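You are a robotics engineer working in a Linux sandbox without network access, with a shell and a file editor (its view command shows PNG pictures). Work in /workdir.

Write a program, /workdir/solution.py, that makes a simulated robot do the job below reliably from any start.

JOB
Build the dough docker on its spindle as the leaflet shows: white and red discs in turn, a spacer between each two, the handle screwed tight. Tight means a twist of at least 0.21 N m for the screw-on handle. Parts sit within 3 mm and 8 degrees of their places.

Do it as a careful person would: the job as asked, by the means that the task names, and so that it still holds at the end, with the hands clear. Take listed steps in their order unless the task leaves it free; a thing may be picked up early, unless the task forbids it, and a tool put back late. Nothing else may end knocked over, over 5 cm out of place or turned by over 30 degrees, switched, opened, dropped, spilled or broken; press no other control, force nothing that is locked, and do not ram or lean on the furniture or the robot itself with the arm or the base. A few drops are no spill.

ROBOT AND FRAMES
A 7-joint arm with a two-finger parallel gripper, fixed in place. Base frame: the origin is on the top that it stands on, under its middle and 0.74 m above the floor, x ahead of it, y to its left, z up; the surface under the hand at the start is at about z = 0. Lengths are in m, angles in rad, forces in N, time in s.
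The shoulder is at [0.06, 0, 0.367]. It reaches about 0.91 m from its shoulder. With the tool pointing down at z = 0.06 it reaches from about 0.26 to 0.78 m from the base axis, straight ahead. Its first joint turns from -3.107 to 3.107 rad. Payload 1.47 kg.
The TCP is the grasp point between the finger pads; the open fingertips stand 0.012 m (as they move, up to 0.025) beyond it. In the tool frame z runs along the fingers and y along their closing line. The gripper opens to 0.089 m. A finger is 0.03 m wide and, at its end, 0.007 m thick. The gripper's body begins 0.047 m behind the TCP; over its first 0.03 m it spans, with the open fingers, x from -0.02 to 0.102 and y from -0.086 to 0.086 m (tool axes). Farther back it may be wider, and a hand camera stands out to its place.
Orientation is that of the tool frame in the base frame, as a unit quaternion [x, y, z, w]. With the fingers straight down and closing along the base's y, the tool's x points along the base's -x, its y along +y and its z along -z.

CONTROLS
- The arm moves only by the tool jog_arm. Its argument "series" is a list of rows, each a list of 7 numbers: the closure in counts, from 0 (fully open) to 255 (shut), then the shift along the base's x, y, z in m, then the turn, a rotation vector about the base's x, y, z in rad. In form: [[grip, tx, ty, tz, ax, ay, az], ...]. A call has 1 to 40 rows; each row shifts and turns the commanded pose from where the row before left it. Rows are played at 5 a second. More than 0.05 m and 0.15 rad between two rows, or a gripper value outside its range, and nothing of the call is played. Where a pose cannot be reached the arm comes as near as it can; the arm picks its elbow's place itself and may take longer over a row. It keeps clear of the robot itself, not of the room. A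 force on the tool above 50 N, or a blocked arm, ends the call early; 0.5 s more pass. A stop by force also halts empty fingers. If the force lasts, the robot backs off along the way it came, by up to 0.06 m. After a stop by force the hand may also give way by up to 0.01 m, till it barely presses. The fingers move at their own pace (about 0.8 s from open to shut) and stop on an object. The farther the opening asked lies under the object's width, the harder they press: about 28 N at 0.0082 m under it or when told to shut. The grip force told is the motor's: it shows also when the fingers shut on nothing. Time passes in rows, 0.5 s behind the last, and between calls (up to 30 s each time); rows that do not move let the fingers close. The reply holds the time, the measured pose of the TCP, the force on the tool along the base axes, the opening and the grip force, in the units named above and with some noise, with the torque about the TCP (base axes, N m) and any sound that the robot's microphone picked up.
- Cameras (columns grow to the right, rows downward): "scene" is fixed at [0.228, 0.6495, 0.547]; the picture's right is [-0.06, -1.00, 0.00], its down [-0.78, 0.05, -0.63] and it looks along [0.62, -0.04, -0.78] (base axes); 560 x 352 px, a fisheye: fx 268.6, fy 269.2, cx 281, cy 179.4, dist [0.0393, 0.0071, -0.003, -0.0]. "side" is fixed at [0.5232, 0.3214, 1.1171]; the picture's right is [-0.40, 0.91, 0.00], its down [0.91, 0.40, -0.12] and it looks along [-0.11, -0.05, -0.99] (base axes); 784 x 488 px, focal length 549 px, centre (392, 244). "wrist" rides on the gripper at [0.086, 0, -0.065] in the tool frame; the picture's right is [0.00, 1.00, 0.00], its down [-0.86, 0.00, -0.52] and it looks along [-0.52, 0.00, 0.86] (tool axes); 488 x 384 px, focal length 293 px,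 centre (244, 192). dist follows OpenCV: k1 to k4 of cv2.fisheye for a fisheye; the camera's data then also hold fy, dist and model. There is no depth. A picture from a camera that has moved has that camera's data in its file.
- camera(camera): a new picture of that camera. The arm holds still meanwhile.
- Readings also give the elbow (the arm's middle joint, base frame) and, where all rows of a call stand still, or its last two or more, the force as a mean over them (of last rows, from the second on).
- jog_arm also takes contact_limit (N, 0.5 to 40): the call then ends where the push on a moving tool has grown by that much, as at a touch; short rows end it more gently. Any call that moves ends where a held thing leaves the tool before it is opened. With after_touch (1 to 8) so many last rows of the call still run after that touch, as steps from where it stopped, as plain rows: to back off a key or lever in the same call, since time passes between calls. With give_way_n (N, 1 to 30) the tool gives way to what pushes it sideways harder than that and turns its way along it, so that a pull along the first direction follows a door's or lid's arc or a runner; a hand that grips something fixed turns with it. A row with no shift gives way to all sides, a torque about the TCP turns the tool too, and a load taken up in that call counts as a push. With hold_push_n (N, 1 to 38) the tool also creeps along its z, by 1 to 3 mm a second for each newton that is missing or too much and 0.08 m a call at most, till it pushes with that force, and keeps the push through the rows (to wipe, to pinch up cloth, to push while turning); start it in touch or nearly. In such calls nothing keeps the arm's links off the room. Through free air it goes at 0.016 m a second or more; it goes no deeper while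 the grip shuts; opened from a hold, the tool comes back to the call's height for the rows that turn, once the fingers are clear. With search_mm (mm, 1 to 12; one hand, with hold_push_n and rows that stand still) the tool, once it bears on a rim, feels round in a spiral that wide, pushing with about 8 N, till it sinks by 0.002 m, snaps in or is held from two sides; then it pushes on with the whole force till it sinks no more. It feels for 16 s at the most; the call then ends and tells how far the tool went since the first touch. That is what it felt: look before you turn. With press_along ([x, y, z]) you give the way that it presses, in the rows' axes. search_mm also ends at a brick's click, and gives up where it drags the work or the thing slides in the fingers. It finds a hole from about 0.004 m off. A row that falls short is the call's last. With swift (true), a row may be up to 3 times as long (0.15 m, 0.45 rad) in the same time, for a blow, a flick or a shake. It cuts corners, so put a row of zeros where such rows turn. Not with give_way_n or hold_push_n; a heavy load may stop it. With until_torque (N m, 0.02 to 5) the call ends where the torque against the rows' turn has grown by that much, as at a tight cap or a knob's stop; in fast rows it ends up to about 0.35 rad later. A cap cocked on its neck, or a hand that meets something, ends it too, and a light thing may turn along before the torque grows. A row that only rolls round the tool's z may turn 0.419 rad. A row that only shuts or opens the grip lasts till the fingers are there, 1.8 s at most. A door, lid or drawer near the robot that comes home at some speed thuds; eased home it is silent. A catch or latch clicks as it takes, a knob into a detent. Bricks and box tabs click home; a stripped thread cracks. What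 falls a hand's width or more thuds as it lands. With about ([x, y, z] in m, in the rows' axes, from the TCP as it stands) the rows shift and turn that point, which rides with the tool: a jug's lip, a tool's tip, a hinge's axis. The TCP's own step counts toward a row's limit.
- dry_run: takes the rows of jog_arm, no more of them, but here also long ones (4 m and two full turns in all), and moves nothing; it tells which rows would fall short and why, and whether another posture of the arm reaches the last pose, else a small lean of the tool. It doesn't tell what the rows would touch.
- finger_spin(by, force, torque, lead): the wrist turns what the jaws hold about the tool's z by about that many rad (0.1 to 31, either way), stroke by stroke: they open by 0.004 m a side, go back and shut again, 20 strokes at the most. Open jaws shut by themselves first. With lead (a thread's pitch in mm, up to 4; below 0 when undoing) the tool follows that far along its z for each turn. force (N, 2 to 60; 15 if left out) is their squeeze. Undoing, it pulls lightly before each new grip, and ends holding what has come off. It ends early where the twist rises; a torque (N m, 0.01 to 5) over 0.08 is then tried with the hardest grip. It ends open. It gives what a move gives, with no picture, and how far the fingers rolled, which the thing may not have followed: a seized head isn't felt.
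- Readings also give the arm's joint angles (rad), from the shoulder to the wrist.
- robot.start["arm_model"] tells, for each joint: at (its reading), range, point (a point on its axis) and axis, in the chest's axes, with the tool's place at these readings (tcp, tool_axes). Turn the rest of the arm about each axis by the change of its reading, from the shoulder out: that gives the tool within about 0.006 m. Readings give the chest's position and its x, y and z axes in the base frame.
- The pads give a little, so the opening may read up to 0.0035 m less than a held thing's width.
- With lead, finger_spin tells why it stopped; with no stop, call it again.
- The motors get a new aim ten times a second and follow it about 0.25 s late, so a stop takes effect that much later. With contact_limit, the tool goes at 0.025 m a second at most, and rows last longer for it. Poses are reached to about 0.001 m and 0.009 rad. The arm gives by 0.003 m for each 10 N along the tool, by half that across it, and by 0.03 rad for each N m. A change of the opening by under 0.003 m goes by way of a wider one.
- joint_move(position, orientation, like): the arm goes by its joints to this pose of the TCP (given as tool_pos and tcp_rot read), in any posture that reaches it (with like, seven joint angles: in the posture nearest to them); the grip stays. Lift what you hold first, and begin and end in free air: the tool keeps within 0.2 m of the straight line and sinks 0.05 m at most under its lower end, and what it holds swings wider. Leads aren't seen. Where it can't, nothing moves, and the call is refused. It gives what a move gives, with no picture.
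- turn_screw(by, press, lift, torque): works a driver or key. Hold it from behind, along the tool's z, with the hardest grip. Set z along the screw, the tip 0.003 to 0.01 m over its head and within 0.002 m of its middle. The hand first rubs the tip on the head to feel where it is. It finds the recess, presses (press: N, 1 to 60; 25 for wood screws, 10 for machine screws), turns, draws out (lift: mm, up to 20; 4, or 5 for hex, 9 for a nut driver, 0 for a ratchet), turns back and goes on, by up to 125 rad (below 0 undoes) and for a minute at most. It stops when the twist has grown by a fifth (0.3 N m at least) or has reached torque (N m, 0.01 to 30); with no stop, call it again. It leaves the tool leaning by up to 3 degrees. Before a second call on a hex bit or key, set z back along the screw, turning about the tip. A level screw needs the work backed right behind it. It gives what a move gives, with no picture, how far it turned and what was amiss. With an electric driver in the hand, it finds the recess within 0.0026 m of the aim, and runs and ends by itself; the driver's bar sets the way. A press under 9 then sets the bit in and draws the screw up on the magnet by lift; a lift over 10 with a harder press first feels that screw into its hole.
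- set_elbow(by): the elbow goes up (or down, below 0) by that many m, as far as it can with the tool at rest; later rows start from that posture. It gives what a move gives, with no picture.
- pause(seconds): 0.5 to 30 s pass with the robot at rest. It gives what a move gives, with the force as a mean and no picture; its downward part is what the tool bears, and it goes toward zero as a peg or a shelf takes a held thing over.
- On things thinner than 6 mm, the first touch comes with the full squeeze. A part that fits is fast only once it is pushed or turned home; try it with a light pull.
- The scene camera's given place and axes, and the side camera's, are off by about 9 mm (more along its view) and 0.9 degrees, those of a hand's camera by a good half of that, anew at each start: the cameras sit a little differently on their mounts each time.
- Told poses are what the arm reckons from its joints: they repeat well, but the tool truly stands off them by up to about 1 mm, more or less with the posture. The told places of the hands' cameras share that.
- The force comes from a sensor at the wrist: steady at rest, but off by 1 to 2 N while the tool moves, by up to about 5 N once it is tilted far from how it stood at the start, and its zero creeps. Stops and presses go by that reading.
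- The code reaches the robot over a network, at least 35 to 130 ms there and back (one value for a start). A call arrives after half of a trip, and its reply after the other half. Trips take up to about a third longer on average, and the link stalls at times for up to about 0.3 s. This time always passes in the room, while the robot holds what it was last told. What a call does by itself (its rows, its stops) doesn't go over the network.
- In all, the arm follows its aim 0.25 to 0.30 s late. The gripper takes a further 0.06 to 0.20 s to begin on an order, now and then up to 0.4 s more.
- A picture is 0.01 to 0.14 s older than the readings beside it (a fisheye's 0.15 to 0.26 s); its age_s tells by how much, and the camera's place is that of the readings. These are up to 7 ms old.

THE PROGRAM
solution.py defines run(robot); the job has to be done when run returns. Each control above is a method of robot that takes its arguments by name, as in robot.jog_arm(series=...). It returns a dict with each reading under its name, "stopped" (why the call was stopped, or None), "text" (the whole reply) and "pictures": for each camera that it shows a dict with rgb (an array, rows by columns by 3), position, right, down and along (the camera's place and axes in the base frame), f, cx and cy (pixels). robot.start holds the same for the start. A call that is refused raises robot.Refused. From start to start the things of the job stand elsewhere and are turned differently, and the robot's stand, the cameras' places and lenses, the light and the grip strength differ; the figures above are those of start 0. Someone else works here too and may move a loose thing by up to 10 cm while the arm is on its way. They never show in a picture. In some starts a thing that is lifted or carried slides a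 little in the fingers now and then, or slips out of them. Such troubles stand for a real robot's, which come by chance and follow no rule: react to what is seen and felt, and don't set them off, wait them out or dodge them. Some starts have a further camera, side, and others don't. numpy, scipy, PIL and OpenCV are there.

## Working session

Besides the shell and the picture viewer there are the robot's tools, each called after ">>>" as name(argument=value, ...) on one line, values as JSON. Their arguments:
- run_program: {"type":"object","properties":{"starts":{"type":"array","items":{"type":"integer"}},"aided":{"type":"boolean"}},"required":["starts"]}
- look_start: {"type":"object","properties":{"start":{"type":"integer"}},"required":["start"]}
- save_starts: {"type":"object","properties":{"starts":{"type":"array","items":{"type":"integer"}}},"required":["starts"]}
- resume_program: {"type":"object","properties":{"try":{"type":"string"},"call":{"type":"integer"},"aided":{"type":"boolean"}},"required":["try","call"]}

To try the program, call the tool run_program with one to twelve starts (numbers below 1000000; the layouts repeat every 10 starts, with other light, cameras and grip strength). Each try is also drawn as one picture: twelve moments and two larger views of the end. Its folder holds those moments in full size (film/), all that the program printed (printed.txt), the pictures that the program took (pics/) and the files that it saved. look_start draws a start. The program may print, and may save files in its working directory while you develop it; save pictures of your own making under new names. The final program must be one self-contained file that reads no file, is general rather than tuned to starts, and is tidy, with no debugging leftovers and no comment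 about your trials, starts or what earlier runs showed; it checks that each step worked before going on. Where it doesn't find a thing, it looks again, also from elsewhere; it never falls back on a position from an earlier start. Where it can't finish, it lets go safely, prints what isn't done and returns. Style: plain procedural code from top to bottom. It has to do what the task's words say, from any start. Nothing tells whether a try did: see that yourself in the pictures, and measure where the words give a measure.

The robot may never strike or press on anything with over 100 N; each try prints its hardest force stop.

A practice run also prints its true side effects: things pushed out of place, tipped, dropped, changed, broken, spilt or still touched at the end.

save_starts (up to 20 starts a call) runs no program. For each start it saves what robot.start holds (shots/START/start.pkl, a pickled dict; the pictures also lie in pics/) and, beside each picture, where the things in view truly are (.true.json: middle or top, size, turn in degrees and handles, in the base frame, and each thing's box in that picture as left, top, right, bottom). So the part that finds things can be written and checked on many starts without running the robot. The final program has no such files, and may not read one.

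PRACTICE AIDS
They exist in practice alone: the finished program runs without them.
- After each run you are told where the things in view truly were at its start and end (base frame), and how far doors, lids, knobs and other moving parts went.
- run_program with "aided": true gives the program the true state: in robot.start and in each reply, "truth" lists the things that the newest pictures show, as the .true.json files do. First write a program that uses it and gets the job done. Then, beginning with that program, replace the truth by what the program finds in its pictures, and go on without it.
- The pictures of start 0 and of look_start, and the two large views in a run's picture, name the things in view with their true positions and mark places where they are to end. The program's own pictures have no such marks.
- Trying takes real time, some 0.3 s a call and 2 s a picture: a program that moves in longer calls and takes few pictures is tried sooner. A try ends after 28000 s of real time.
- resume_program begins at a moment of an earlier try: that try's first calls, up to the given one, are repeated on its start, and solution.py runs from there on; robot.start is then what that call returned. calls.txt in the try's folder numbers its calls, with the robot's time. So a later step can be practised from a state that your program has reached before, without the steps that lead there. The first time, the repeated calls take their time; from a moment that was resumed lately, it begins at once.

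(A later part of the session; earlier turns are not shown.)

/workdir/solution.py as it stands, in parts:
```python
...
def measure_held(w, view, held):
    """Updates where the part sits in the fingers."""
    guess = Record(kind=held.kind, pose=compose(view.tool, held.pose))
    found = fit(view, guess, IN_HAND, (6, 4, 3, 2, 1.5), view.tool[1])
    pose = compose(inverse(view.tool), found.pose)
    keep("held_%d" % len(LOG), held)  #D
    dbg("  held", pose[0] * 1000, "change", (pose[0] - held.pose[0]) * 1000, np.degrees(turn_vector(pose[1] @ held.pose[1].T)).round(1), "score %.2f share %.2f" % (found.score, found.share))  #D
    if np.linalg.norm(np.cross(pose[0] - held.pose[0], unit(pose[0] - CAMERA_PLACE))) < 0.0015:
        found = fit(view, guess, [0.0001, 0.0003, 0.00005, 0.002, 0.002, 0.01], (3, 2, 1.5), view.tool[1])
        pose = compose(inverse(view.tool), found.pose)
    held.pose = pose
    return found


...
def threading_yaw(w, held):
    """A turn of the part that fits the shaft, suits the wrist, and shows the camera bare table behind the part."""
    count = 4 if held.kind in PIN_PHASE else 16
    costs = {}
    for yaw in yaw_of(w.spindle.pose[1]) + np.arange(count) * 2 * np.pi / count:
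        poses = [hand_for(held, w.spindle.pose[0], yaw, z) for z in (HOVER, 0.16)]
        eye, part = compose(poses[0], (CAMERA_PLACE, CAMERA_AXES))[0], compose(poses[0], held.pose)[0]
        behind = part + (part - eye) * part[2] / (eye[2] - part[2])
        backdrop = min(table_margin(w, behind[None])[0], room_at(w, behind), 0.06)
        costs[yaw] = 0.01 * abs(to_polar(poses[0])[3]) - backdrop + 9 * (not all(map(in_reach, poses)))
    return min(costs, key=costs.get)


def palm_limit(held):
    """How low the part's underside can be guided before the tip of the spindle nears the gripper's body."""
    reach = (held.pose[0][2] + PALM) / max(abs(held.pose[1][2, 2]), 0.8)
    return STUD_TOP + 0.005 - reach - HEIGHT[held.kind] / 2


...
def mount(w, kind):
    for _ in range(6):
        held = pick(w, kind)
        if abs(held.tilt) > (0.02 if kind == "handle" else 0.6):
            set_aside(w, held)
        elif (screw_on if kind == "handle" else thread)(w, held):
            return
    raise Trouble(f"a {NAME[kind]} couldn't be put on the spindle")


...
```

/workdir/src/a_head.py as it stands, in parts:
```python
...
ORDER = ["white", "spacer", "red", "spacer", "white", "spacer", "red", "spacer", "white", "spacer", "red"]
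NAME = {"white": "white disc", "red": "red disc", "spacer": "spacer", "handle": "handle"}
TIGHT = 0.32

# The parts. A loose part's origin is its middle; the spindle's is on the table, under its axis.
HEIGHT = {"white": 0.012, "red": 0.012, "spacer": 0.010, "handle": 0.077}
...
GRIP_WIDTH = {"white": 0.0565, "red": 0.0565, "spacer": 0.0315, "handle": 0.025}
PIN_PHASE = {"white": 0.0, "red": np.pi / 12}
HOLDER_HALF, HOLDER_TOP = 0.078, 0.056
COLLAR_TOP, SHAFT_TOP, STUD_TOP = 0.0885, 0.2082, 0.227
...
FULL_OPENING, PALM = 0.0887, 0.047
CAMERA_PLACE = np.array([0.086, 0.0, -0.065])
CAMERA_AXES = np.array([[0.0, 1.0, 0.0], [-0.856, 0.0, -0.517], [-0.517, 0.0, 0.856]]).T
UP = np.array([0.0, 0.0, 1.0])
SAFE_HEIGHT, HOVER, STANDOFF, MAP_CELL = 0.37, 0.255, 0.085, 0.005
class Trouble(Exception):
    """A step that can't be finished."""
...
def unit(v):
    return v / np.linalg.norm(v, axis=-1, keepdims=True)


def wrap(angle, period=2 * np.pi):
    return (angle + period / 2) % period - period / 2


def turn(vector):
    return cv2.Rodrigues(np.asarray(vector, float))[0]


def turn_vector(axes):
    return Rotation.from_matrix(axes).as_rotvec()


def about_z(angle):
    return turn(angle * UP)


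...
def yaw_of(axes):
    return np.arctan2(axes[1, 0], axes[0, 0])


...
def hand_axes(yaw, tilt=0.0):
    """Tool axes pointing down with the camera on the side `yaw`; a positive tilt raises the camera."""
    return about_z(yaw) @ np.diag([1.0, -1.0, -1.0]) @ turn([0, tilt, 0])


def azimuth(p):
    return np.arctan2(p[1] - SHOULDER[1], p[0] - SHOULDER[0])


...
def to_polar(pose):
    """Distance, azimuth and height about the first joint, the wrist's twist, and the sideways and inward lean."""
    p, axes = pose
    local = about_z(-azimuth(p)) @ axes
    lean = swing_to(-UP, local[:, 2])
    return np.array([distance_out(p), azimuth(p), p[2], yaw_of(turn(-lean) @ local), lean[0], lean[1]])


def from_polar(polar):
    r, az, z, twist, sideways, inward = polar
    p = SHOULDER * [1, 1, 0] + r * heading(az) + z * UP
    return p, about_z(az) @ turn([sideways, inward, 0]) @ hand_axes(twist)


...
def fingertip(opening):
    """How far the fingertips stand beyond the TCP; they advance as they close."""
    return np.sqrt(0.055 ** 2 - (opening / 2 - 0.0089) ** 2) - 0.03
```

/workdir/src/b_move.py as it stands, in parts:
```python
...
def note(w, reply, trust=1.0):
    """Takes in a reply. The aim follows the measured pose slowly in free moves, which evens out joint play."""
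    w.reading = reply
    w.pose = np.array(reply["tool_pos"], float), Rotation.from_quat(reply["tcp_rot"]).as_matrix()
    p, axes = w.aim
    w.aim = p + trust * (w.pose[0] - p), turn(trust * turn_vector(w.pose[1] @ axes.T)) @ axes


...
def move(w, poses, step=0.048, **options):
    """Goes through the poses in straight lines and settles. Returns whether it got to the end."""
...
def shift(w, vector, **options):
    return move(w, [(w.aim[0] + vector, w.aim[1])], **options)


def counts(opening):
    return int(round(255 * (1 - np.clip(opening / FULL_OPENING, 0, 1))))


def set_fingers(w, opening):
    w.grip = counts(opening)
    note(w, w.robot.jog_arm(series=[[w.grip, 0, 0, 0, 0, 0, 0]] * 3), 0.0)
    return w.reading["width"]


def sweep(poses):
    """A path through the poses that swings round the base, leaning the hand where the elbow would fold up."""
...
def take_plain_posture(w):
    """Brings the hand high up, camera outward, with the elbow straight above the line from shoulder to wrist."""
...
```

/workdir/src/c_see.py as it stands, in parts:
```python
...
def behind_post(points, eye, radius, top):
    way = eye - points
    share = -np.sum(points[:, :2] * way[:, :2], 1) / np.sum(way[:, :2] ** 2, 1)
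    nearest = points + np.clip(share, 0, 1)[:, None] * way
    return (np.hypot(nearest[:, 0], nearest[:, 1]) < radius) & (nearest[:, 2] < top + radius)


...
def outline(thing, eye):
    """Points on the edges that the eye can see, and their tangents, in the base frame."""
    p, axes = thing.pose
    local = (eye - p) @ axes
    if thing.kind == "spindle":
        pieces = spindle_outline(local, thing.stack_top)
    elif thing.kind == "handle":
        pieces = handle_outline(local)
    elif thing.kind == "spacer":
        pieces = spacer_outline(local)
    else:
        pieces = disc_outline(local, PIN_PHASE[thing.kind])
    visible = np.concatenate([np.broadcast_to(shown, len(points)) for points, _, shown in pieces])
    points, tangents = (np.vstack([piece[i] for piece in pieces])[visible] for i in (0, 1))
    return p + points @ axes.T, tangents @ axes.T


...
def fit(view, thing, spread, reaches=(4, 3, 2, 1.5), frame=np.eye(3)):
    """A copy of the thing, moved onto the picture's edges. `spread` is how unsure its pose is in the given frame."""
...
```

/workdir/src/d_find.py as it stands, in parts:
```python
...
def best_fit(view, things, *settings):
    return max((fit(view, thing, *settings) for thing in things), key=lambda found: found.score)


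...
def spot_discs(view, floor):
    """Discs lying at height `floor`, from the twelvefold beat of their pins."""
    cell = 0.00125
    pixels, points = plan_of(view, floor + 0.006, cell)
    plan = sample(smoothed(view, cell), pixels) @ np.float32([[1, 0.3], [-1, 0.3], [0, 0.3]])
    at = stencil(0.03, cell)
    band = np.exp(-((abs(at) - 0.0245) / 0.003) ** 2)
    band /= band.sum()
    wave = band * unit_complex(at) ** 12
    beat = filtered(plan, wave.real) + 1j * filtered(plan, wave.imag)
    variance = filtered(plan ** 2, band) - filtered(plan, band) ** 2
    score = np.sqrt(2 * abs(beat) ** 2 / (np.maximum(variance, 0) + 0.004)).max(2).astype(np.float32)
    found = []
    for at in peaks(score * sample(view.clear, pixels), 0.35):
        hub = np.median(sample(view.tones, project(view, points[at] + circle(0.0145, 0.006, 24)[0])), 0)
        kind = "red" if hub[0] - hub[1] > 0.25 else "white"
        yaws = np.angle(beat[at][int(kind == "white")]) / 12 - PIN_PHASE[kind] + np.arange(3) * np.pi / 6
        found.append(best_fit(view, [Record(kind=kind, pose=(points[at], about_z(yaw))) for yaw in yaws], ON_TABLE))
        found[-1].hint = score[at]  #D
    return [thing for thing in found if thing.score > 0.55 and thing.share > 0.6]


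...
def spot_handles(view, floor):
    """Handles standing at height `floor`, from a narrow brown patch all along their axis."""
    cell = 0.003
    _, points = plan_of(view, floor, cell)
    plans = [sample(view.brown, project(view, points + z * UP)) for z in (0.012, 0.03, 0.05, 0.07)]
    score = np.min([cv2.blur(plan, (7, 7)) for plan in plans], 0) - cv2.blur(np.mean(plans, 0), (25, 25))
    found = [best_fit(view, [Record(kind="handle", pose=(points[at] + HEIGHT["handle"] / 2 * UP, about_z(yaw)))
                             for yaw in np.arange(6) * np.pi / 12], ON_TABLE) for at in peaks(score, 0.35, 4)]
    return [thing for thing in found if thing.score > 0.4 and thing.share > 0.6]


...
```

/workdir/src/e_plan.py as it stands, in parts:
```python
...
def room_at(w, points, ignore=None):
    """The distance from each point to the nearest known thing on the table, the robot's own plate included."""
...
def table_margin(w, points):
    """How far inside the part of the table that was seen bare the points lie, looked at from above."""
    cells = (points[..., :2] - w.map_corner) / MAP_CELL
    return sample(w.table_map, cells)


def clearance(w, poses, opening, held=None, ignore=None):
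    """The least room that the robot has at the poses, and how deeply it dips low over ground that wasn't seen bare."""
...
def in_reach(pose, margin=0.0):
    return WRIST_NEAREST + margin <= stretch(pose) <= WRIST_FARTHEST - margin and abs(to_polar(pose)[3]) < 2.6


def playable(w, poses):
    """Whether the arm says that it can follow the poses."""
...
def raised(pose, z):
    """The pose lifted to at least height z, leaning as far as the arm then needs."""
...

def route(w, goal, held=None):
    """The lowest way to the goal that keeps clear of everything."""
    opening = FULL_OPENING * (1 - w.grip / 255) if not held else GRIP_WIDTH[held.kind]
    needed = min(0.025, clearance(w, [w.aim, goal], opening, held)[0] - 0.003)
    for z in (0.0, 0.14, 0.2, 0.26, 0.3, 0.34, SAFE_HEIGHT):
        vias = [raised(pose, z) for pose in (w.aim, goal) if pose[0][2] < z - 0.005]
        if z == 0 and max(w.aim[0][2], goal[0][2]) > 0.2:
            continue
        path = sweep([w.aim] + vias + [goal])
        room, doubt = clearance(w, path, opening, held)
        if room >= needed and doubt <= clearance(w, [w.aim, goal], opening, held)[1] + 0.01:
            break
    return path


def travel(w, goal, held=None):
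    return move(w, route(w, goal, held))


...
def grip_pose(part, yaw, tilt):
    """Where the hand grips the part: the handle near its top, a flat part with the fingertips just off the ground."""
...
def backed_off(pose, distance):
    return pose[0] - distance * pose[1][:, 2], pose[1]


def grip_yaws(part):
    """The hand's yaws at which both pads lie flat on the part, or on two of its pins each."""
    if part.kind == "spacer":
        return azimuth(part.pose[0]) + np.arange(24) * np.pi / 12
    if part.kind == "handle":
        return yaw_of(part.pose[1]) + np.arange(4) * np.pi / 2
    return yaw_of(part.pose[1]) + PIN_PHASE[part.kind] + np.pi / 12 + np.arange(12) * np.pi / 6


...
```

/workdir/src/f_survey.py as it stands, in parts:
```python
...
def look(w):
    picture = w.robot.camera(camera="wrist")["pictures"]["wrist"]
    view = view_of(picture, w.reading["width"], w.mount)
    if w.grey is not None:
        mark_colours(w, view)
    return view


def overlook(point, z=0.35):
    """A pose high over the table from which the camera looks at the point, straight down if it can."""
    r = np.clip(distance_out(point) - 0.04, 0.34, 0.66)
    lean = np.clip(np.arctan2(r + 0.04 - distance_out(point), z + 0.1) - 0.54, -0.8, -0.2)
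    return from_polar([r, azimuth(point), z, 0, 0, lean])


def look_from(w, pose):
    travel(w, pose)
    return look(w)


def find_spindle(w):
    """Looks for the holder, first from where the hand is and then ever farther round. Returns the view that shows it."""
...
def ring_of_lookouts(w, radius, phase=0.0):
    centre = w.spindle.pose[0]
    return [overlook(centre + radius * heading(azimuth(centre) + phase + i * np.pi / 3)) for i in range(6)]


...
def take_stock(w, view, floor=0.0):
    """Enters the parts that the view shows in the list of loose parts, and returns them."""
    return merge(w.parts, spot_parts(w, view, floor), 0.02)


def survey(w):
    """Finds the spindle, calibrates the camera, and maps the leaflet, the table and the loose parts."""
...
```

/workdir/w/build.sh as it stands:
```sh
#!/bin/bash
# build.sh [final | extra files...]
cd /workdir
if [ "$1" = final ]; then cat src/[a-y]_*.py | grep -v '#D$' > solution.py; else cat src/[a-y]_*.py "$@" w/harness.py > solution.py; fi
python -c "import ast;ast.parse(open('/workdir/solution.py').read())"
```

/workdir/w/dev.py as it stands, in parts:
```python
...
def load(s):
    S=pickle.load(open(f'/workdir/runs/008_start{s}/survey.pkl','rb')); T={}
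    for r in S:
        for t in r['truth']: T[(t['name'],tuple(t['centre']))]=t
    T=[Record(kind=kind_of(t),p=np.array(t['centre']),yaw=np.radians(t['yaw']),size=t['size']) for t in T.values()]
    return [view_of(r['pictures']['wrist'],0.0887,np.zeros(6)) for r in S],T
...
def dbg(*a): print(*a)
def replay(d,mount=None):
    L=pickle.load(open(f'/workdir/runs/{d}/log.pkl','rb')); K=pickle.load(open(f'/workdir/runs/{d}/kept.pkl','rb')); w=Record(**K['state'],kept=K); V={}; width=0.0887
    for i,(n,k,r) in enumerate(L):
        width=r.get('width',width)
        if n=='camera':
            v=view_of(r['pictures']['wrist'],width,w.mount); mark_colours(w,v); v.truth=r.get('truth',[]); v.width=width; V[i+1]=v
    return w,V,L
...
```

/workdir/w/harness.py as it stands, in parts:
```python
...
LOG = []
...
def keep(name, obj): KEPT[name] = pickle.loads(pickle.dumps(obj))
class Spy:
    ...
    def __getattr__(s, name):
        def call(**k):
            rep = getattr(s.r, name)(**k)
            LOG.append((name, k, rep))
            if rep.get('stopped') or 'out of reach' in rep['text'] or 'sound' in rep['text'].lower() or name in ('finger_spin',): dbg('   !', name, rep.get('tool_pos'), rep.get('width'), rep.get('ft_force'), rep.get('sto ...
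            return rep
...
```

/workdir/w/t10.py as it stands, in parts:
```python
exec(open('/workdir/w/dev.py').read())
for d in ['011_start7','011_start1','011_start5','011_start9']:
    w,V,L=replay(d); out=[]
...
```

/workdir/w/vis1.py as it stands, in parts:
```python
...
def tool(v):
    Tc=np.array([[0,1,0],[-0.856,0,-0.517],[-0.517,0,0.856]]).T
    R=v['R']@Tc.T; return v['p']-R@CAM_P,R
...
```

```bash
cd /workdir && python - <<'E'
s=open('src/d_find.py').read()
s=s.replace("thing.score > 0.4 and thing.share > 0.6]","thing.score > 0.52 and thing.share > 0.6]")
s=s.replace("        found[-1].hint = score[at]  #D\n","")
open('src/d_find.py','w').write(s)

s=open('src/e_plan.py').read()
s=s.replace('''def route(w, goal, held=None):
    """The lowest way to the goal that keeps clear of everything."""
    opening = FULL_OPENING * (1 - w.grip / 255) if not held else GRIP_WIDTH[held.kind]
    needed = min(0.025, clearance(w, [w.aim, goal], opening, held)[0] - 0.003)
''','''def route(w, goal):
    """The lowest way to the goal that keeps clear of everything."""
    opening = w.held.width if w.held else FULL_OPENING * (1 - w.grip / 255)
    room_at_ends, doubt_at_ends = clearance(w, [w.aim, goal], opening, w.held)
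''').replace('''        room, doubt = clearance(w, path, opening, held)
        if room >= needed and doubt <= clearance(w, [w.aim, goal], opening, held)[1] + 0.01:
''','''        room, doubt = clearance(w, path, opening, w.held)
        if room >= min(0.025, room_at_ends - 0.003) and doubt <= doubt_at_ends + 0.01:
''').replace('''def travel(w, goal, held=None):
    return move(w, route(w, goal, held))
''','''def travel(w, goal):
    return move(w, route(w, goal))
''')
a=s.index('def grip_yaws(')
s=s[:a]+'''def grip_yaws(part, tilt):
    """The hand's yaws at which the pads lie flat on the part. On a disc each spans two pins, or one if it leans far."""
    if part.kind == "spacer":
        return azimuth(part.pose[0]) + np.arange(24) * np.pi / 12
    if part.kind == "handle":
        return yaw_of(part.pose[1]) + np.arange(4) * np.pi / 2
    between = np.pi / 12 * (abs(tilt) <= FIRM_TILT[part.kind])
    return yaw_of(part.pose[1]) + PIN_PHASE[part.kind] + between + np.arange(12) * np.pi / 6


def opening_for(kind):
    return GRIP_WIDTH[kind] + 0.016


def rate_grip(w, part, yaw, tilt):
    """The grip with its cost, or None if it can't be made. Cheap grips are upright, roomy and well within reach."""
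    pose = grip_pose(part, yaw, tilt)
    way_in = [backed_off(pose, distance) for distance in (0, 0.02, 0.05, STANDOFF)]
    if not all(in_reach(step) for step in way_in):
        return None
    way_on = [raised(way_in[-1], z) for z in (0.15, 0.2, 0.25)]
    room, doubt = clearance(w, way_in + way_on, opening_for(part.kind), ignore=part)
    cost = abs(tilt) + 0.02 * abs(to_polar(pose)[3]) + 30 * max(0.014 - room, 0) + 2 * doubt
    cost += 0.3 * (abs(tilt) > FIRM_TILT[part.kind]) + 2 * (room < 0.003) + (not all(in_reach(step, 0.004) for step in way_in))
    return Record(part=part, yaw=yaw, tilt=tilt, pose=pose, standoff=way_in[-1], room=room, cost=cost) if room > -0.003 else None


def grip_options(w, part):
    options = []
    for tilt in (0, 0.1, -0.1, 0.2, -0.2, 0.28, -0.28, 0.36, -0.36, 0.45, -0.45, 0.55, -0.55, 0.7, -0.7, 0.9, -0.9):
        if sum(option.cost < abs(tilt) for option in options) >= 6:
            break
        options += filter(None, [rate_grip(w, part, yaw, tilt) for yaw in grip_yaws(part, tilt)])
    return options


def plan_grip(w, parts):
    """The best grip on any of the parts that the arm can follow, or None."""
    options = sorted((option for part in parts for option in grip_options(w, part)), key=lambda option: option.cost)
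    return next((option for option in options[:30] if playable(w, route(w, option.standoff) + [option.pose])), None)
'''
open('src/e_plan.py','w').write(s)

s=open('src/a_head.py').read()
s=s.replace('TIGHT = 0.32\n','TIGHT, THREAD_PITCH = 0.3, 1.25  # N m, with a margin over the 0.21 asked for; mm\n')
s=s.replace('PIN_PHASE = {','FIRM_TILT = {"white": 0.3, "red": 0.3, "spacer": 0.6, "handle": 0.0}  # a hand that leans more has to regrip\nPIN_PHASE = {')
open('src/a_head.py','w').write(s)
E
cat > src/g_pick.py <<'E'


# ---------------------------------------------------------------- picking up and putting down

def compose(a, b):
    return a[0] + a[1] @ b[0], a[1] @ b[1]


def inverse(pose):
    return -pose[0] @ pose[1], pose[1].T


def near(a, b, distance, angle):
    return np.linalg.norm(a[0] - b[0]) < distance and np.linalg.norm(turn_vector(a[1] @ b[1].T)) < angle


def forget(w, part):
    w.parts = [other for other in w.parts if other is not part]


def known(w, kind):
    return [part for part in w.parts if part.kind == kind]


def search(w, kind, last_seen):
    """Looks from ever more places until a part of that kind shows."""
    poses = [overlook(last_seen, 0.28)] if last_seen is not None else []
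    for pose in poses + ring_of_lookouts(w, 0.2, np.pi / 6) + ring_of_lookouts(w, 0.3):
        if known(w, kind):
            return
        take_stock(w, look_from(w, pose))
    if not known(w, kind):
        raise Trouble(f"no {NAME[kind]} was found")


def holding(w):
    """Whether the part is still in the fingers. If it has shifted between them, the grip no longer counts as firm."""
    if w.held and w.reading["stopped"]:
        note(w, w.robot.pause(seconds=0.7), 0.0)
    if w.held and w.reading["width"] < 0.008:
        dbg("  LOST", w.held.kind, w.pose[0])  #D
        w.held = None
    if w.held and abs(w.reading["width"] - GRIP_WIDTH[w.held.kind]) > 0.003:
        w.held.firm = False
    return w.held is not None


def release(w):
    set_fingers(w, max(w.reading["width"], GRIP_WIDTH[w.held.kind]) + 0.013)
    w.held = None


def close_on(w, grip):
    """Goes down round the part, grips and lifts it. Returns whether the fingers closed on it."""
    part = grip.part
    move(w, [backed_off(grip.pose, STANDOFF - 0.01)])
    move(w, [grip.pose], contact_limit=5)
    dbg("  at grip: off", (w.pose[0] - grip.pose[0]) * 1000, w.reading["ft_force"])  #D
    if near(w.pose, grip.pose, 0.003, 0.05):
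        p, axes = compose(inverse((w.pose[0], grip.pose[1])), part.pose)
        width = set_fingers(w, 0)
        dbg("  closed", w.reading["width"], w.reading["ft_force"])  #D
        if 0.6 * GRIP_WIDTH[part.kind] < width < GRIP_WIDTH[part.kind] + 0.005:
            firm = abs(grip.tilt) <= FIRM_TILT[part.kind]
            w.held = Record(kind=part.kind, pose=(p * [1, 0, 1], axes), width=width, firm=firm)
            forget(w, part)
            move(w, [(w.aim[0] + 0.004 * UP, w.aim[1]), grip.standoff], step=0.02)
            return True
        set_fingers(w, opening_for(part.kind))
    move(w, [grip.standoff])
    return False


def pick(w, kind):
    """Finds a part of that kind, looks at it from close by and picks it up."""
    last_seen = None
    for _ in range(12):
        search(w, kind, last_seen)
        w.grip = counts(opening_for(kind))
        planned = plan_grip(w, known(w, kind))
        if planned is None:
            raise Trouble(f"there is no room to grip a {NAME[kind]}")
        part, last_seen = planned.part, planned.part.pose[0]
        dbg("pick", kind, part.pose[0], "twist %.2f tilt %.2f room %.3f cost %.2f" % (to_polar(planned.pose)[3], planned.tilt, planned.room, planned.cost))  #D
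        travel(w, planned.standoff)
        if not any(seen is part for seen in take_stock(w, look(w))):
            dbg("  GONE")  #D
            forget(w, part)
            continue
        yaw = min(grip_yaws(part, planned.tilt), key=lambda yaw: abs(wrap(yaw - planned.yaw)))
        grip = rate_grip(w, part, yaw, planned.tilt)
        if grip and grip.room > min(0.005, planned.room - 0.003) and near(grip.standoff, w.aim, 0.015, 0.15):
            if close_on(w, grip):
                return
    raise Trouble(f"a {NAME[kind]} couldn't be picked up")


def hand_for(w, foot, yaw, z):
    """The hand's pose that has the held part level, turned to `yaw`, with its underside z above the point `foot`."""
    return compose((foot + (z + HEIGHT[w.held.kind] / 2) * UP, about_z(yaw)), inverse(w.held.pose))


def resting_place(w):
    """The hand's poses over and on a nearby bare spot where the held part can be gripped anew from straight above."""
    spots = np.array([from_polar([r, az, 0, 0, 0, 0])[0] for r in np.arange(0.32, 0.66, 0.02)
                      for az in azimuth(w.spindle.pose[0]) + np.arange(-1.2, 1.2, 0.04)])
    room = np.minimum(table_margin(w, spots) + 0.02, np.minimum(room_at(w, spots), room_at(w, spots + 0.06 * UP)))
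    costs = np.linalg.norm(spots - w.aim[0] * [1, 1, 0], axis=1) + 15 * np.maximum(0.09 - room, 0)
    twist = yaw_of(compose(w.aim, w.held.pose)[1]) - azimuth(w.aim[0])
    for spot in spots[np.argsort(costs)[:30]]:
        for by in (0, 0.5, -0.5, 1, -1, 1.6, -1.6):
            poses = [hand_for(w, spot, twist + azimuth(spot) + by, z) for z in (0.06, -0.002)]
            if all(in_reach(pose, 0.01) for pose in poses) and clearance(w, poses, opening_for(w.held.kind))[0] > 0.01:
                return poses
    raise Trouble(f"there is no room to put the {NAME[w.held.kind]} down")


def set_aside(w):
    above, down = resting_place(w)
    dbg("  set aside at", down[0])  #D
    travel(w, above)
    if holding(w):
        move(w, [down], contact_limit=3)
    if holding(w):
        w.parts.append(Record(kind=w.held.kind, pose=compose(w.pose, w.held.pose)))
        release(w)
        shift(w, 0.07 * UP, step=0.025)
E
cat > src/h_mount.py <<'E'


# ---------------------------------------------------------------- putting parts on the spindle

def measure_held(w, view):
    """Checks in the picture where the part sits in the fingers, and finds it anew if it has slid."""
    held, frame = w.held, view.tool[1]
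    p, axes = compose(view.tool, held.pose)
    found = fit(view, Record(kind=held.kind, pose=(p, axes)), [0.0002, 0.0003, 0.0001, 0.002, 0.002, 0.01], (3, 2, 1.5), frame)
    keep("held_%d" % len(LOG), held)  #D
    def report(label, found):  #D
        pose = compose(inverse(view.tool), found.pose)  #D
        dbg(label, (pose[0] - held.pose[0]) * 1000, np.degrees(turn_vector(pose[1] @ held.pose[1].T)).round(1), "score %.2f share %.2f" % (found.score, found.share))  #D
    report("  held", found)  #D
    if held.kind != "handle":
        guesses = [Record(kind=held.kind, pose=(p - drop * UP, turn(pitch * frame[:, 1]) @ axes))
                   for drop in (0, 0.003, 0.006) for pitch in (-0.2, 0, 0.2)]
        slid = best_fit(view, guesses, [0.003, 0.001, 0.003, 0.02, 0.1, 0.03], (6, 4, 3, 2, 1.5), frame)
        report("  wide", slid)  #D
        if slid.score > found.score + 0.12 or not near(slid.pose, found.pose, 0.002, 0.06):
            found = max(slid, found, key=lambda thing: thing.score)
    held.pose = compose(inverse(view.tool), found.pose)
    held.firm &= found.score > 0.4


def measure_spindle(w, view):
    """The spindle's pose as this picture shows it, or None if it isn't where it stood."""
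    found = fit(view, w.spindle, [0.003, 0.003, 0.0003, 0.002, 0.002, 0.03])
    dbg("  spindle", (found.pose[0] + found.pose[1][:, 2] * SHAFT_TOP - w.spindle.pose[0] - SHAFT_TOP * UP) * 1000, np.degrees(turn_vector(found.pose[1] @ w.spindle.pose[1].T)).round(2), "score %.2f share %.2f" % (found.score, found.share))  #D
    if found.score < 0.25:
        return None
    return found.pose[0] + SHAFT_TOP * (found.pose[1][:, 2] - UP), about_z(yaw_of(found.pose[1]))


def threading_yaw(w):
    """A turn of the part that fits the shaft, suits the wrist, and shows the camera bare table behind the part."""
    count = 4 if w.held.kind in PIN_PHASE else 16
    costs = {}
    for yaw in yaw_of(w.spindle.pose[1]) + np.arange(count) * 2 * np.pi / count:
        poses = [hand_for(w, w.spindle.pose[0], yaw, z) for z in (HOVER, 0.16)]
        eye, part = compose(poses[0], (CAMERA_PLACE, CAMERA_AXES))[0], compose(poses[0], w.held.pose)[0]
        behind = part + (part - eye) * part[2] / (eye[2] - part[2])
        backdrop = min(table_margin(w, behind[None])[0], room_at(w, behind), 0.06)
        costs[yaw] = 0.01 * abs(to_polar(poses[0])[3]) - backdrop + 9 * (not all(map(in_reach, poses)))
    return min(costs, key=costs.get)


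def line_up(w):
    """Brings the part just over the spindle, measuring both in one picture. Returns the axis and the part's yaw, or None."""
    for _ in range(3):
        yaw = threading_yaw(w)
        travel(w, hand_for(w, w.spindle.pose[0], yaw, HOVER))
        if not holding(w):
            return None
        view = look(w)
        measure_held(w, view)
        pose = measure_spindle(w, view)
        if pose is None:
            find_spindle(w)
        if not (holding(w) and w.held.firm):
            return None
        if pose is not None:
            yaw += wrap(yaw_of(pose[1]) - yaw_of(w.spindle.pose[1]))
            move(w, [hand_for(w, pose[0], yaw, STUD_TOP + 0.01)])
            return (pose[0], yaw) if holding(w) else None
    return None


def underside(w, axis):
    return compose(w.pose, w.held.pose)[0][2] - HEIGHT[w.held.kind] / 2 - axis[2]


def lower(w, axis, yaw, z, force):
    """Lowers the part along the axis until it bears on something. Returns whether it came within 4 mm of height z."""
    move(w, [hand_for(w, axis, yaw, z)], contact_limit=force)
    dbg("  down z %.4f of %.4f" % (underside(w, axis), z), "off", (w.pose[0] - hand_for(w, axis, yaw, z)[0])[:2] * 1000, w.reading["ft_force"], w.reading["width"])  #D
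    return holding(w) and underside(w, axis) < z + 0.004


def rise(w, z):
    if w.aim[0][2] < z:
        shift(w, (z - w.aim[0][2]) * UP)


def palm_limit(w):
    """How low the part's underside can be guided before the tip of the spindle nears the gripper's body."""
    p, axes = w.held.pose
    return STUD_TOP + 0.005 - (p[2] + PALM) / max(abs(axes[2, 2]), 0.8) - HEIGHT[w.held.kind] / 2


def thread(w):
    """Guides the held part over the shoulder of the shaft, feeling round if it catches, and lets it down."""
    for _ in range(2):
        lined_up = holding(w) and line_up(w)
        if not lined_up:
            return
        axis, yaw = lined_up
        lowest = max(palm_limit(w), w.spindle.stack_top - 0.001)
        for nudge in ([0, 0], [1, 0], [-1, 0], [0, 1], [0, -1], [2, 0], [-2, 0]):
            aimed = axis + 0.0012 * (nudge[0] * unit(w.aim[1][:, 0] * [1, 1, 0]) + nudge[1] * w.aim[1][:, 1])
            if not lower(w, aimed, yaw, SHAFT_TOP + 0.004, 4):
                break
            if lower(w, aimed, yaw, lowest, 8):
                release(w)
            if not w.held:
                break
            move(w, [hand_for(w, aimed, yaw, SHAFT_TOP + 0.005)])
        rise(w, 0.28)


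def on_stack(w, kind):
    """Whether a part of that kind has come to rest on top of the stack."""
    p, axes = w.spindle.pose
    expected = Record(kind=kind, pose=(p + (w.spindle.stack_top + HEIGHT[kind] / 2) * UP, axes))
    if np.linalg.norm((w.aim[0] - p)[:2]) > 0.03 or w.aim[0][2] < 0.27:
        travel(w, (p + 0.29 * UP, hand_axes(azimuth(p))))
    if w.reading["width"] < 0.03:
        set_fingers(w, 0.06)
    found = fit(look(w), expected, [0.001, 0.001, 0.002, 0.01, 0.01, 0.03])
    keep("top_%d" % len(LOG), expected)  #D
    dbg("  stack", (found.pose[0] - expected.pose[0]) * 1000, "score %.2f share %.2f" % (found.score, found.share))  #D
    return found.score > 0.35 and abs(found.pose[0][2] - expected.pose[0][2]) < 0.005


def handle_gap(w, axis):
    """How far the handle stands above the stack, felt by touching its top with the shut fingers."""
    top = axis + (w.spindle.stack_top + HEIGHT["handle"] + fingertip(0)) * UP
    rise(w, top[2] + 0.025)
    set_fingers(w, 0)
    move(w, [(top - 0.006 * UP, hand_axes(yaw_of(w.aim[1])))], contact_limit=3)
    gap_left = w.pose[0][2] - top[2]
    rise(w, SAFE_HEIGHT)
    dbg("  gap", gap_left)  #D
    return gap_left


def screw_on(w):
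    """Sets the held handle on the stud and screws it down. Returns whether it ended tight and seated."""
    lined_up = line_up(w)
    if not lined_up:
        return False
    axis, yaw = lined_up
    lower(w, axis, yaw, w.spindle.stack_top, 4)
    if holding(w) and underside(w, axis) > STUD_TOP - 0.004:
        note(w, w.robot.jog_arm(series=[[w.grip, 0, 0, 0, 0, 0, 0]] * 2, hold_push_n=5, search_mm=4))
        dbg("  searched z %.4f" % underside(w, axis), w.reading["text"].split("\n")[-1])  #D
    if not holding(w) or underside(w, axis) > STUD_TOP - 0.004:
        rise(w, 0.32)
        return False
    w.held, tight, centre = None, False, w.pose[0]
    for _ in range(6):
        note(w, w.robot.finger_spin(by=31, force=20, torque=TIGHT, lead=THREAD_PITCH))
        w.grip = counts(w.reading["width"])
        tight = "torque asked" in (w.reading["stopped"] or "")
        dbg("  spun off", (w.pose[0] - centre) * 1000, w.pose[1][:, 2])  #D
        if tight:
            break
        move(w, [(np.r_[centre[:2], w.aim[0][2]], hand_axes(yaw_of(w.aim[1])))])
    return abs(handle_gap(w, axis)) < 0.003 and tight


def mount(w, kind):
    """Picks up a part of that kind and puts it in its place, trying anew until it is seen or felt to be there."""
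    for _ in range(8):
        keep("w_%d" % len(LOG), {k: v for k, v in vars(w).items() if k not in ("robot", "reading")})  #D
        pick(w, kind)
        if holding(w) and w.held.firm:
            if kind == "handle":
                if screw_on(w):
                    return
            else:
                thread(w)
                if not holding(w) and on_stack(w, kind):
                    w.spindle.stack_top += HEIGHT[kind]
                    return
        if holding(w):
            set_aside(w)
    raise Trouble(f"a {NAME[kind]} couldn't be put on the spindle")
E
cat > src/y_run.py <<'E'


# ---------------------------------------------------------------- the job

def let_go(w):
    """Puts down what is held, on a bare spot or else where the hand is, and takes the hand up."""
    try:
        if holding(w):
            set_aside(w)
    except Trouble:
        shift(w, -w.aim[0][2] * UP, contact_limit=3)
        release(w)
    move(w, sweep([w.aim, raised(w.aim, SAFE_HEIGHT)]))


def run(robot):
    w = Record(robot=robot, aim=(np.zeros(3), np.eye(3)), grip=0, held=None, mount=np.zeros(6), grey=None,
               spindle=None, leaflet=None, parts=[])
    note(w, robot.start)
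    to_do = ORDER + ["handle"]
    try:
        take_plain_posture(w)
        survey(w)
        keep("state", {k: v for k, v in vars(w).items() if k != "robot"})  #D
        while to_do:
            mount(w, to_do[0])
            to_do.pop(0)
        print("Done: all discs and spacers are on the spindle and the handle is tight.")
    except (Trouble, robot.Refused) as trouble:
        let_go(w)
        print(f"Not done: {trouble}. Still to go on: {', '.join(NAME[kind] for kind in to_do)}.")
E
cat > w/resume.py <<'E'
# usage: python w/resume.py RUN KEY [python statements]  -> writes w/r.py to be appended after the sources
import sys,pickle,base64,zlib
from types import SimpleNamespace as Record
K=pickle.load(open(f'/workdir/runs/{sys.argv[1]}/kept.pkl','rb'))
if len(sys.argv)<3: print([(k,round(v['spindle'].stack_top,4)) for k,v in K.items() if k.startswith('w_')]); sys.exit()
st=dict(K[sys.argv[2]]); st.pop('reading',None); st.setdefault('held',None)
blob=base64.b64encode(zlib.compress(pickle.dumps(st))).decode()
extra=sys.argv[3] if len(sys.argv)>3 else 'pass'
open('/workdir/w/r.py','w').write(f'''
import base64,zlib,pickle
def run(robot):
    w = Record(robot=robot, **pickle.loads(zlib.decompress(base64.b64decode("{blob}"))))
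    note(w, robot.start); count = 99
    {extra}
    done = int(round((w.spindle.stack_top - COLLAR_TOP) / 0.011)); to_do = (ORDER + ["handle"])[done:][:count]
    keep("state", {{k: v for k, v in vars(w).items() if k != "robot"}})
    try:
        while to_do:
            mount(w, to_do[0]); to_do.pop(0)
        print("Done")
    except Trouble as trouble:
        let_go(w); print("Not done", trouble)
''')
E
python - <<'E'
s=open('/workdir/w/harness.py').read()
s=s.replace("rep.get('stopped'), [l for","[l[:150] for").replace("'chest axes')]","'chest axes','mean force')]")
open('/workdir/w/harness.py','w').write(s)
E
sed -n 198,208p runs/011_start7/calls.txt | cut -c1-100; python - <<'E'
exec(open('/workdir/w/dev.py').read())
for d in ['011_start7','011_start1','011_start5','011_start9']:
    w,V,L=replay(d); pos=[];neg=[]
    for k,g in w.kept.items():
        if k.startswith('top_'):
            v=V[int(k[4:])]; n=int(round((g.pose[0][2]-COLLAR_TOP-0.006)/0.011)); sp=[0.001,0.001,0.002,0.01,0.01,0.03]
            e=Record(kind=g.kind,pose=(np.r_[w.spindle.pose[0][:2],g.pose[0][2]],w.spindle.pose[1])); f=fit(v,e,sp); pos.append((round(f.score,2),round((f.pose[0]-e.pose[0])[2]*1000,1)))
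            if n<10:
                e=Record(kind=ORDER[n+1],pose=(e.pose[0]+0.011*UP,e.pose[1])); f=fit(v,e,sp); neg.append((round(f.score,2),round((f.pose[0]-e.pose[0])[2]*1000,1)))
    print(d,'pos',np.array(pos).tolist(),'\n   neg',np.array(neg).tolist())
E
```

```text
198 331.1 s jog_arm
199 332.9 s jog_arm
200 334.3 s jog_arm
201 336.0 s jog_arm
202 337.2 s jog_arm
203 337.4 s camera
204 337.6 s dry_run
205 340.5 s jog_arm
206 340.7 s camera
207 341.1 s dry_run
208 342.2 s jog_arm
011_start7 pos [[0.6, -1.1], [0.44, -0.9], [0.65, -2.0], [0.57, 0.3], [0.54, -1.2], [0.45, -1.2], [0.7, -1.4], [0.46, -1.0], [0.73, -1.6], [0.57, 0.2], [0.76, -2.6]] 
   neg [[0.19, -0.7], [0.24, -0.7], [0.2, -0.8], [0.3, -2.4], [0.19, -0.4], [0.24, -0.8], [0.23, -0.4], [0.24, -0.5], [0.27, 0.1], [0.26, 0.5]]
011_start1 pos [[0.6, -0.8], [0.43, -0.5], [0.62, -0.7], [0.54, 0.8], [0.48, 0.1], [0.49, -0.6], [0.65, -1.6], [0.54, 0.6], [0.6, -0.7], [0.55, -0.9]] 
   neg [[0.2, -0.1], [0.22, -1.5], [0.18, 0.9], [0.24, -2.3], [0.18, 0.8], [0.21, 0.8], [0.16, -1.3], [0.21, -0.4], [0.2, -0.8], [0.24, -0.9]]
011_start5 pos [[0.7, -0.3], [0.49, 0.7], [0.6, -0.6], [0.52, 2.5], [0.54, -0.9], [0.49, -0.6], [0.69, -1.9], [0.58, 2.6]] 
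   neg [[0.18, 0.1], [0.22, -2.8], [0.18, 0.6], [0.22, -1.9], [0.14, -1.3], [0.24, -2.7], [0.19, -1.8], [0.25, 1.2]]
011_start9 pos [[0.69, 0.1], [0.51, 1.2], [0.64, -0.9], [0.59, 1.7], [0.65, -0.1], [0.56, 0.0], [0.67, -0.7], [0.58, 2.0], [0.6, -0.1], [0.6, 1.0]] 
   neg [[0.2, 1.0], [0.22, -0.6], [0.2, 0.3], [0.22, -0.6], [0.16, -0.1], [0.29, -1.1], [0.18, 0.8], [0.19, 1.6], [0.19, -0.5], [0.26, -3.8]]
```

```bash
cd /workdir && python - <<'E'
s=open('src/c_see.py').read()
s=s.replace('''    return p + points @ axes.T, tangents @ axes.T
''','''    if getattr(thing, "threaded", False):
        shown = ~behind_post(points, local, 0.009, SHAFT_TOP - p[2])
        points, tangents = points[shown], tangents[shown]
    return p + points @ axes.T, tangents @ axes.T
''')
open('src/c_see.py','w').write(s)
s=open('src/h_mount.py').read()
s=s.replace("HEIGHT[kind] / 2) * UP, axes))\n    if np.linalg","HEIGHT[kind] / 2) * UP, axes), threaded=True)\n    if np.linalg")
open('src/h_mount.py','w').write(s)
E
python - <<'E'
exec(open('/workdir/w/dev.py').read())
for d in ['011_start7','011_start1','011_start5','011_start9']:
    w,V,L=replay(d); pos=[];neg=[]
    for k,g in w.kept.items():
        if k.startswith('top_'):
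            v=V[int(k[4:])]; n=int(round((g.pose[0][2]-COLLAR_TOP-0.006)/0.011)); sp=[0.001,0.001,0.002,0.01,0.01,0.03]
            e=Record(kind=g.kind,pose=(np.r_[w.spindle.pose[0][:2],g.pose[0][2]],w.spindle.pose[1]),threaded=True); f=fit(v,e,sp); pos.append(round(f.score,2))
            if n<10:
                e=Record(kind=ORDER[n+1],pose=(e.pose[0]+0.011*UP,e.pose[1]),threaded=True); f=fit(v,e,sp); neg.append(round(f.score,2))
    print(d,'pos',np.array(pos).tolist(),'\n   neg',np.array(neg).tolist())
w,V,L=replay('011_start7')
K=w.kept; st=dict(K['state']); st['spindle'].stack_top=0.2105; st['parts']=[p for p in st['parts'] if p.kind=='handle']; K['w_203']=st
pickle.dump(K,open('/workdir/runs/011_start7/kept.pkl','wb'))
E
python w/resume.py 011_start7 w_203 && w/build.sh w/r.py
```

```text
011_start7 pos [0.72, 0.58, 0.78, 0.77, 0.64, 0.61, 0.81, 0.61, 0.72, 0.7, 0.8] 
   neg [0.22, 0.28, 0.25, 0.31, 0.21, 0.3, 0.2, 0.28, 0.27, 0.2]
011_start1 pos [0.76, 0.55, 0.75, 0.73, 0.61, 0.62, 0.8, 0.68, 0.66, 0.61] 
   neg [0.25, 0.23, 0.2, 0.22, 0.21, 0.26, 0.23, 0.18, 0.17, 0.21]
011_start5 pos [0.84, 0.71, 0.78, 0.72, 0.66, 0.67, 0.81, 0.75] 
   neg [0.17, 0.22, 0.16, 0.26, 0.24, 0.29, 0.19, 0.3]
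011_start9 pos [0.85, 0.71, 0.79, 0.79, 0.79, 0.73, 0.83, 0.69, 0.71, 0.63] 
   neg [0.23, 0.27, 0.19, 0.26, 0.19, 0.24, 0.22, 0.28, 0.14, 0.19]
```

>>> resume_program(try="011_start7", call=202, aided=true)

```text
start 7: the program ran to its end; ended at 560 s after 35 calls; force stops 0; side effects: none; picture: runs/012_start7/film.png
truly, at the start (base frame, m): pin disc middle [0.551, -0.265, 0.006], turned 150.0 degrees; spacer ring middle [0.478, -0.114, 0.005], turned 139.0 degrees; pin disc middle [0.411, -0.383, 0.006], turned 159.0 degrees; spacer ring middle [0.361, -0.069, 0.005], turned 100.0 degrees; pin disc middle [0.46, -0.493, 0.006], turned 169.0 degrees; spacer ring middle [0.244, 0.017, 0.005], turned 118.0 degrees; pin disc middle [0.583, -0.373, 0.006], turned 175.0 degrees; spacer ring middle [0.301, -0.134, 0.005], turned 102.0 degrees; pin disc middle [0.675, -0.466, 0.006], turned -150.0 degrees; spacer ring middle [0.262, -0.06, 0.005], turned 151.0 degrees; pin disc middle [0.488, -0.594, 0.006], turned -139.0 degrees; screw-on handle middle [0.162, -0.193, 0.039], turned 140.0 degrees
truly, at the end (base frame, m): pin disc middle [0.353, -0.255, 0.139], turned 42.0 degrees; spacer ring middle [0.353, -0.255, 0.15], turned 134.0 degrees; pin disc middle [0.353, -0.255, 0.161], turned -46.0 degrees; spacer ring middle [0.353, -0.255, 0.106], turned 29.0 degrees; pin disc middle [0.353, -0.255, 0.095], turned 134.0 degrees; spacer ring middle [0.353, -0.255, 0.194], turned 50.0 degrees; pin disc middle [0.353, -0.254, 0.117], turned -46.0 degrees; spacer ring middle [0.353, -0.254, 0.128], turned 84.0 degrees; pin disc middle [0.353, -0.255, 0.183], turned -136.0 degrees; spacer ring middle [0.353, -0.255, 0.172], turned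 81.0 degrees; pin disc middle [0.353, -0.255, 0.205], turned -136.0 degrees; screw-on handle middle [0.353, -0.255, 0.249], turned 162.0 degrees; docker spindle middle [0.353, -0.255, 0.12], turned 134.0 degrees; granite holder middle [0.353, -0.255, 0.028], turned 135.0 degrees; leaflet middle [0.108, -0.414, 0.133], turned 120.0 degrees
Done
calls 35 real s 968 clock 559.7
```

```bash
cd /workdir && sed -i 's/found.score > 0.35 and abs/found.score > 0.42 and abs/' src/h_mount.py && cut -c1-260 runs/012_start7/dbg.txt
```

```text
[1] pick handle [ 0.1615 -0.1923  0.0386] twist 0.40 tilt -0.10 room 0.035 cost 0.41
[5]   at grip: off [ 0.3753 -0.5396  0.0078] [-0.1, 0.1, 0.2]
[6]   closed 0.0259 [0.4, -0.9, 0.3]
[7]   set aside at [ 0.3768 -0.049   0.0585]
[9]    ! jog_arm [0.378, -0.0493, 0.0647] 0.0259 [0.1, -0.1, -0.2] ["joints allow a turn about the tool's z of: [4.189, -3.491]", "stopped in row 3: the force on the tool changed by as much as was asked; the commanded pose now lies on the row's line, as far al
[13] pick handle [ 0.3771 -0.0493  0.0427] twist -1.22 tilt 0.00 room 0.066 cost 0.02
[17]   at grip: off [-0.7845 -0.0698 -0.1647] [-0.1, 0.0, -0.3]
[18]   closed 0.0259 [-0.2, -0.1, 0.1]
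[21]   held [ 0.1668  0.0655 -0.0246] [-0.   0.1  0.1] score 0.49 share 0.41
[21]   spindle [-0.154   0.2419 -0.0688] [-0.01 -0.   -0.03] score 0.72 share 0.97
[23]    ! jog_arm [0.353, -0.2536, 0.2876] 0.0259 [-0.4, 0.2, -0.2] ["joints allow a turn about the tool's z of: [2.618, -3.665]", "stopped in row 1: the force on the tool changed by as much as was asked; the commanded pose now lies on the row's line, as far a
[23]   down z 0.2275 of 0.2105 off [0.0727 0.0006] [-0.4, 0.2, -0.2] 0.0259
[25]    ! jog_arm [0.3504, -0.2557, 0.2795] 0.0259 [0.1, 0.2, 1.0] ["joints allow a turn about the tool's z of: [2.618, -3.665]", 'the tool went since the first touch: [-0.0035, -0.002, -0.0085]', 'stopped in row 2: it sank and bears again, or is held from two
[25]   searched z 0.2193 stopped in row 2: it sank and bears again, or is held from two sides; the commanded pose is now the measured one
[27]    ! finger_spin [0.3536, -0.2567, 0.2772] 0.0392 [-0.1, 0.1, 0.5] ['fingers rolled: 17.977', 'strokes: 7']
[27]   spun off [ 3.1 -1.  -2.3] [ 0.0012  0.0079 -1.    ]
[29]    ! finger_spin [0.3521, -0.2555, 0.2747] 0.0399 [-0.5, -0.2, -0.2] ['fingers rolled: 15.708', 'strokes: 6']
[29]   spun off [ 1.6  0.2 -4.8] [ 0.0038  0.0115 -0.9999]
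[31]    ! finger_spin [0.3534, -0.2548, 0.2735] 0.0403 [-0.7, -0.1, -0.5] ['fingers rolled: 4.625', 'strokes: 4', 'stopped: the twist at the wrist rose to the torque asked for']
[31]   spun off [ 2.9  0.9 -6. ] [ 0.0039 -0.0006 -1.    ]
[34]    ! jog_arm [0.3542, -0.2542, 0.3116] 0.0 [-0.5, 0.0, 0.3] ["joints allow a turn about the tool's z of: [3.491, -3.491]", "stopped in row 2: the force on the tool changed by as much as was asked; the commanded pose now lies on the row's line, as far alon
[35]   gap -1.4887540638996999e-05
```

```bash
cd /workdir && python - <<'E'
exec(open('/workdir/w/dev.py').read())
w,V,L=replay('012_start7')
print(w.spindle.pose[0], w.mount)
for i in range(15,len(L)):
    n,k,r=L[i]; t=[x for x in r.get('truth',[]) if 'handle' in x['name']]
    R=Rotation.from_quat(r['tcp_rot']).as_matrix() if 'tcp_rot' in r else np.eye(3)
    print(i+1,n,r.get('tool_pos'),R[:,2],R[:,0].round(2),r.get('width'),[(x['centre'],x['yaw']) for x in t])
h=w.kept['held_21']; print(h.pose)
print([x for x in L[20][2]['truth'] if 'spindle' in x['name']])
E
```

```text
[ 0.3531 -0.2541 -0.0001] [ 0.0031  0.0004  0.0018  0.0021 -0.0064 -0.0085]
16 jog_arm [0.3758, -0.0498, 0.1362] [ 0. -0. -1.] [ 0.19 -0.98  0.  ] 0.0409 [([0.377, -0.05, 0.039], -169.0)]
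17 jog_arm [0.3755, -0.0501, 0.0613] [ 0. -0. -1.] [ 0.19 -0.98  0.  ] 0.0409 [([0.377, -0.05, 0.039], -169.0)]
18 jog_arm [0.3754, -0.05, 0.0613] [ 0. -0. -1.] [ 0.19 -0.98  0.  ] 0.0259 [([0.376, -0.05, 0.039], -169.0)]
19 jog_arm [0.3756, -0.0493, 0.1464] [ 0. -0. -1.] [ 0.19 -0.98  0.  ] 0.0259 [([0.376, -0.049, 0.124], -169.0)]
20 jog_arm [0.3525, -0.255, 0.3149] [ 0.0039  0.0022 -1.    ] [ 0.38 -0.92 -0.  ] 0.0259 [([0.352, -0.255, 0.292], -158.0)]
21 camera None [0. 0. 1.] [1. 0. 0.] None [([0.352, -0.255, 0.292], -158.0)]
22 jog_arm [0.3527, -0.2537, 0.2969] [ 0.0039  0.0022 -1.    ] [ 0.38 -0.92 -0.  ] 0.0259 [([0.353, -0.253, 0.274], -158.0)]
23 jog_arm [0.353, -0.2536, 0.2876] [ 0.0061 -0.0017 -1.    ] [ 0.38 -0.93  0.  ] 0.0259 [([0.353, -0.254, 0.265], -158.0)]
24 pause [0.3529, -0.2531, 0.2885] [-0.005  -0.0039 -1.    ] [ 0.38 -0.92  0.  ] 0.0259 [([0.353, -0.253, 0.266], -158.0)]
25 jog_arm [0.3504, -0.2557, 0.2795] [ 0.0045  0.0066 -1.    ] [ 0.38 -0.93 -0.  ] 0.0259 [([0.351, -0.255, 0.257], -158.0)]
26 pause [0.3505, -0.2557, 0.2795] [ 0.0045  0.0066 -1.    ] [ 0.38 -0.93 -0.  ] 0.0259 [([0.351, -0.255, 0.257], -158.0)]
27 finger_spin [0.3536, -0.2567, 0.2772] [ 0.0012  0.0079 -1.    ] [-0.95  0.31  0.  ] 0.0392 [([0.354, -0.255, 0.253], -108.0)]
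28 jog_arm [0.3501, -0.2556, 0.2772] [ 0.0043  0.0014 -1.    ] [-0.95  0.31 -0.  ] 0.0392 [([0.354, -0.255, 0.253], -108.0)]
29 finger_spin [0.3521, -0.2555, 0.2747] [ 0.0038  0.0115 -0.9999] [-0.95  0.31 -0.  ] 0.0399 [([0.354, -0.255, 0.25], 72.0)]
30 jog_arm [0.3508, -0.2557, 0.2748] [ 0.0014 -0.0043 -1.    ] [-0.95  0.31 -0.  ] 0.0399 [([0.354, -0.255, 0.25], 72.0)]
31 finger_spin [0.3534, -0.2548, 0.2735] [ 0.0039 -0.0006 -1.    ] [ 0.95 -0.32  0.  ] 0.0403 [([0.353, -0.255, 0.249], 162.0)]
32 jog_arm [0.3535, -0.2543, 0.3371] [ 0.0039 -0.0006 -1.    ] [ 0.95 -0.32  0.  ] 0.0403 [([0.353, -0.255, 0.249], 162.0)]
33 jog_arm [0.3535, -0.2543, 0.337] [ 0.0039 -0.0006 -1.    ] [ 0.95 -0.32  0.  ] 0.0 [([0.353, -0.255, 0.249], 162.0)]
34 jog_arm [0.3542, -0.2542, 0.3116] [ 0.0039 -0.0006 -1.    ] [ 0.95 -0.32  0.  ] 0.0 [([0.353, -0.255, 0.249], 162.0)]
35 jog_arm [0.3543, -0.254, 0.3703] [ 0.0056 -0.0029 -1.    ] [ 0.95 -0.32  0.01] 0.0 [([0.353, -0.255, 0.249], 162.0)]
(array([ 0.0001, -0.    ,  0.0218]), array([[-0., -1., -0.],
       [-1.,  0., -0.],
       [ 0.,  0., -1.]]))
[{'name': 'docker spindle', 'centre': [0.354, -0.255, 0.12], 'size': [0.03, 0.03, 0.215], 'yaw': 135.0, 'tilt': 0, 'foot_top_z': [0.012, 0.227]}]
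```

```bash
cd /workdir && python - <<'E'
s=open('src/h_mount.py').read()
a=s.index('def screw_on('); b=s.index('def mount(')
s=s[:a]+'''def set_on_stud(w):
    """Lowers the held handle over the stud, feeling for its hole if need be. Returns the spindle's axis, or None."""
    for _ in range(3):
        lined_up = holding(w) and line_up(w)
        if not lined_up:
            break
        axis, yaw = lined_up
        lower(w, axis, yaw, w.spindle.stack_top, 4)
        if holding(w) and underside(w, axis) > STUD_TOP - 0.004:
            note(w, w.robot.jog_arm(series=[[w.grip, 0, 0, 0, 0, 0, 0]] * 2, hold_push_n=5, search_mm=4))
            dbg("  searched z %.4f" % underside(w, axis), (w.pose[0] - axis)[:2] * 1000)  #D
        if holding(w) and underside(w, axis) < STUD_TOP - 0.004:
            return axis
        rise(w, 0.32)
    return None


def screw_on(w):
    """Sets the held handle on the stud and screws it down. Returns whether it ended tight and seated."""
    axis = set_on_stud(w)
    if axis is None:
        return False
    w.held, tight = None, False
    for _ in range(6):
        move(w, [(np.r_[axis[:2], w.aim[0][2]], hand_axes(yaw_of(w.aim[1])))])
        note(w, w.robot.finger_spin(by=31, force=20, torque=TIGHT, lead=THREAD_PITCH))
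        w.grip = counts(w.reading["width"])
        tight = "torque asked" in (w.reading["stopped"] or "")
        dbg("  spun off", (w.pose[0] - axis) * 1000, w.pose[1][:, 2])  #D
        if tight:
            break
    return abs(handle_gap(w, axis)) < 0.003 and tight


'''+s[b:]
open('src/h_mount.py','w').write(s)
s=open('w/harness.py').read()
s=s.replace("[l[:150] for l in rep['text'].split('\\n') if ","[l[:110] for l in rep['text'].split('\\n') if not l.startswith('joints allow') and ")
open('w/harness.py','w').write(s)
E
w/build.sh
```

```text
(no output)
```

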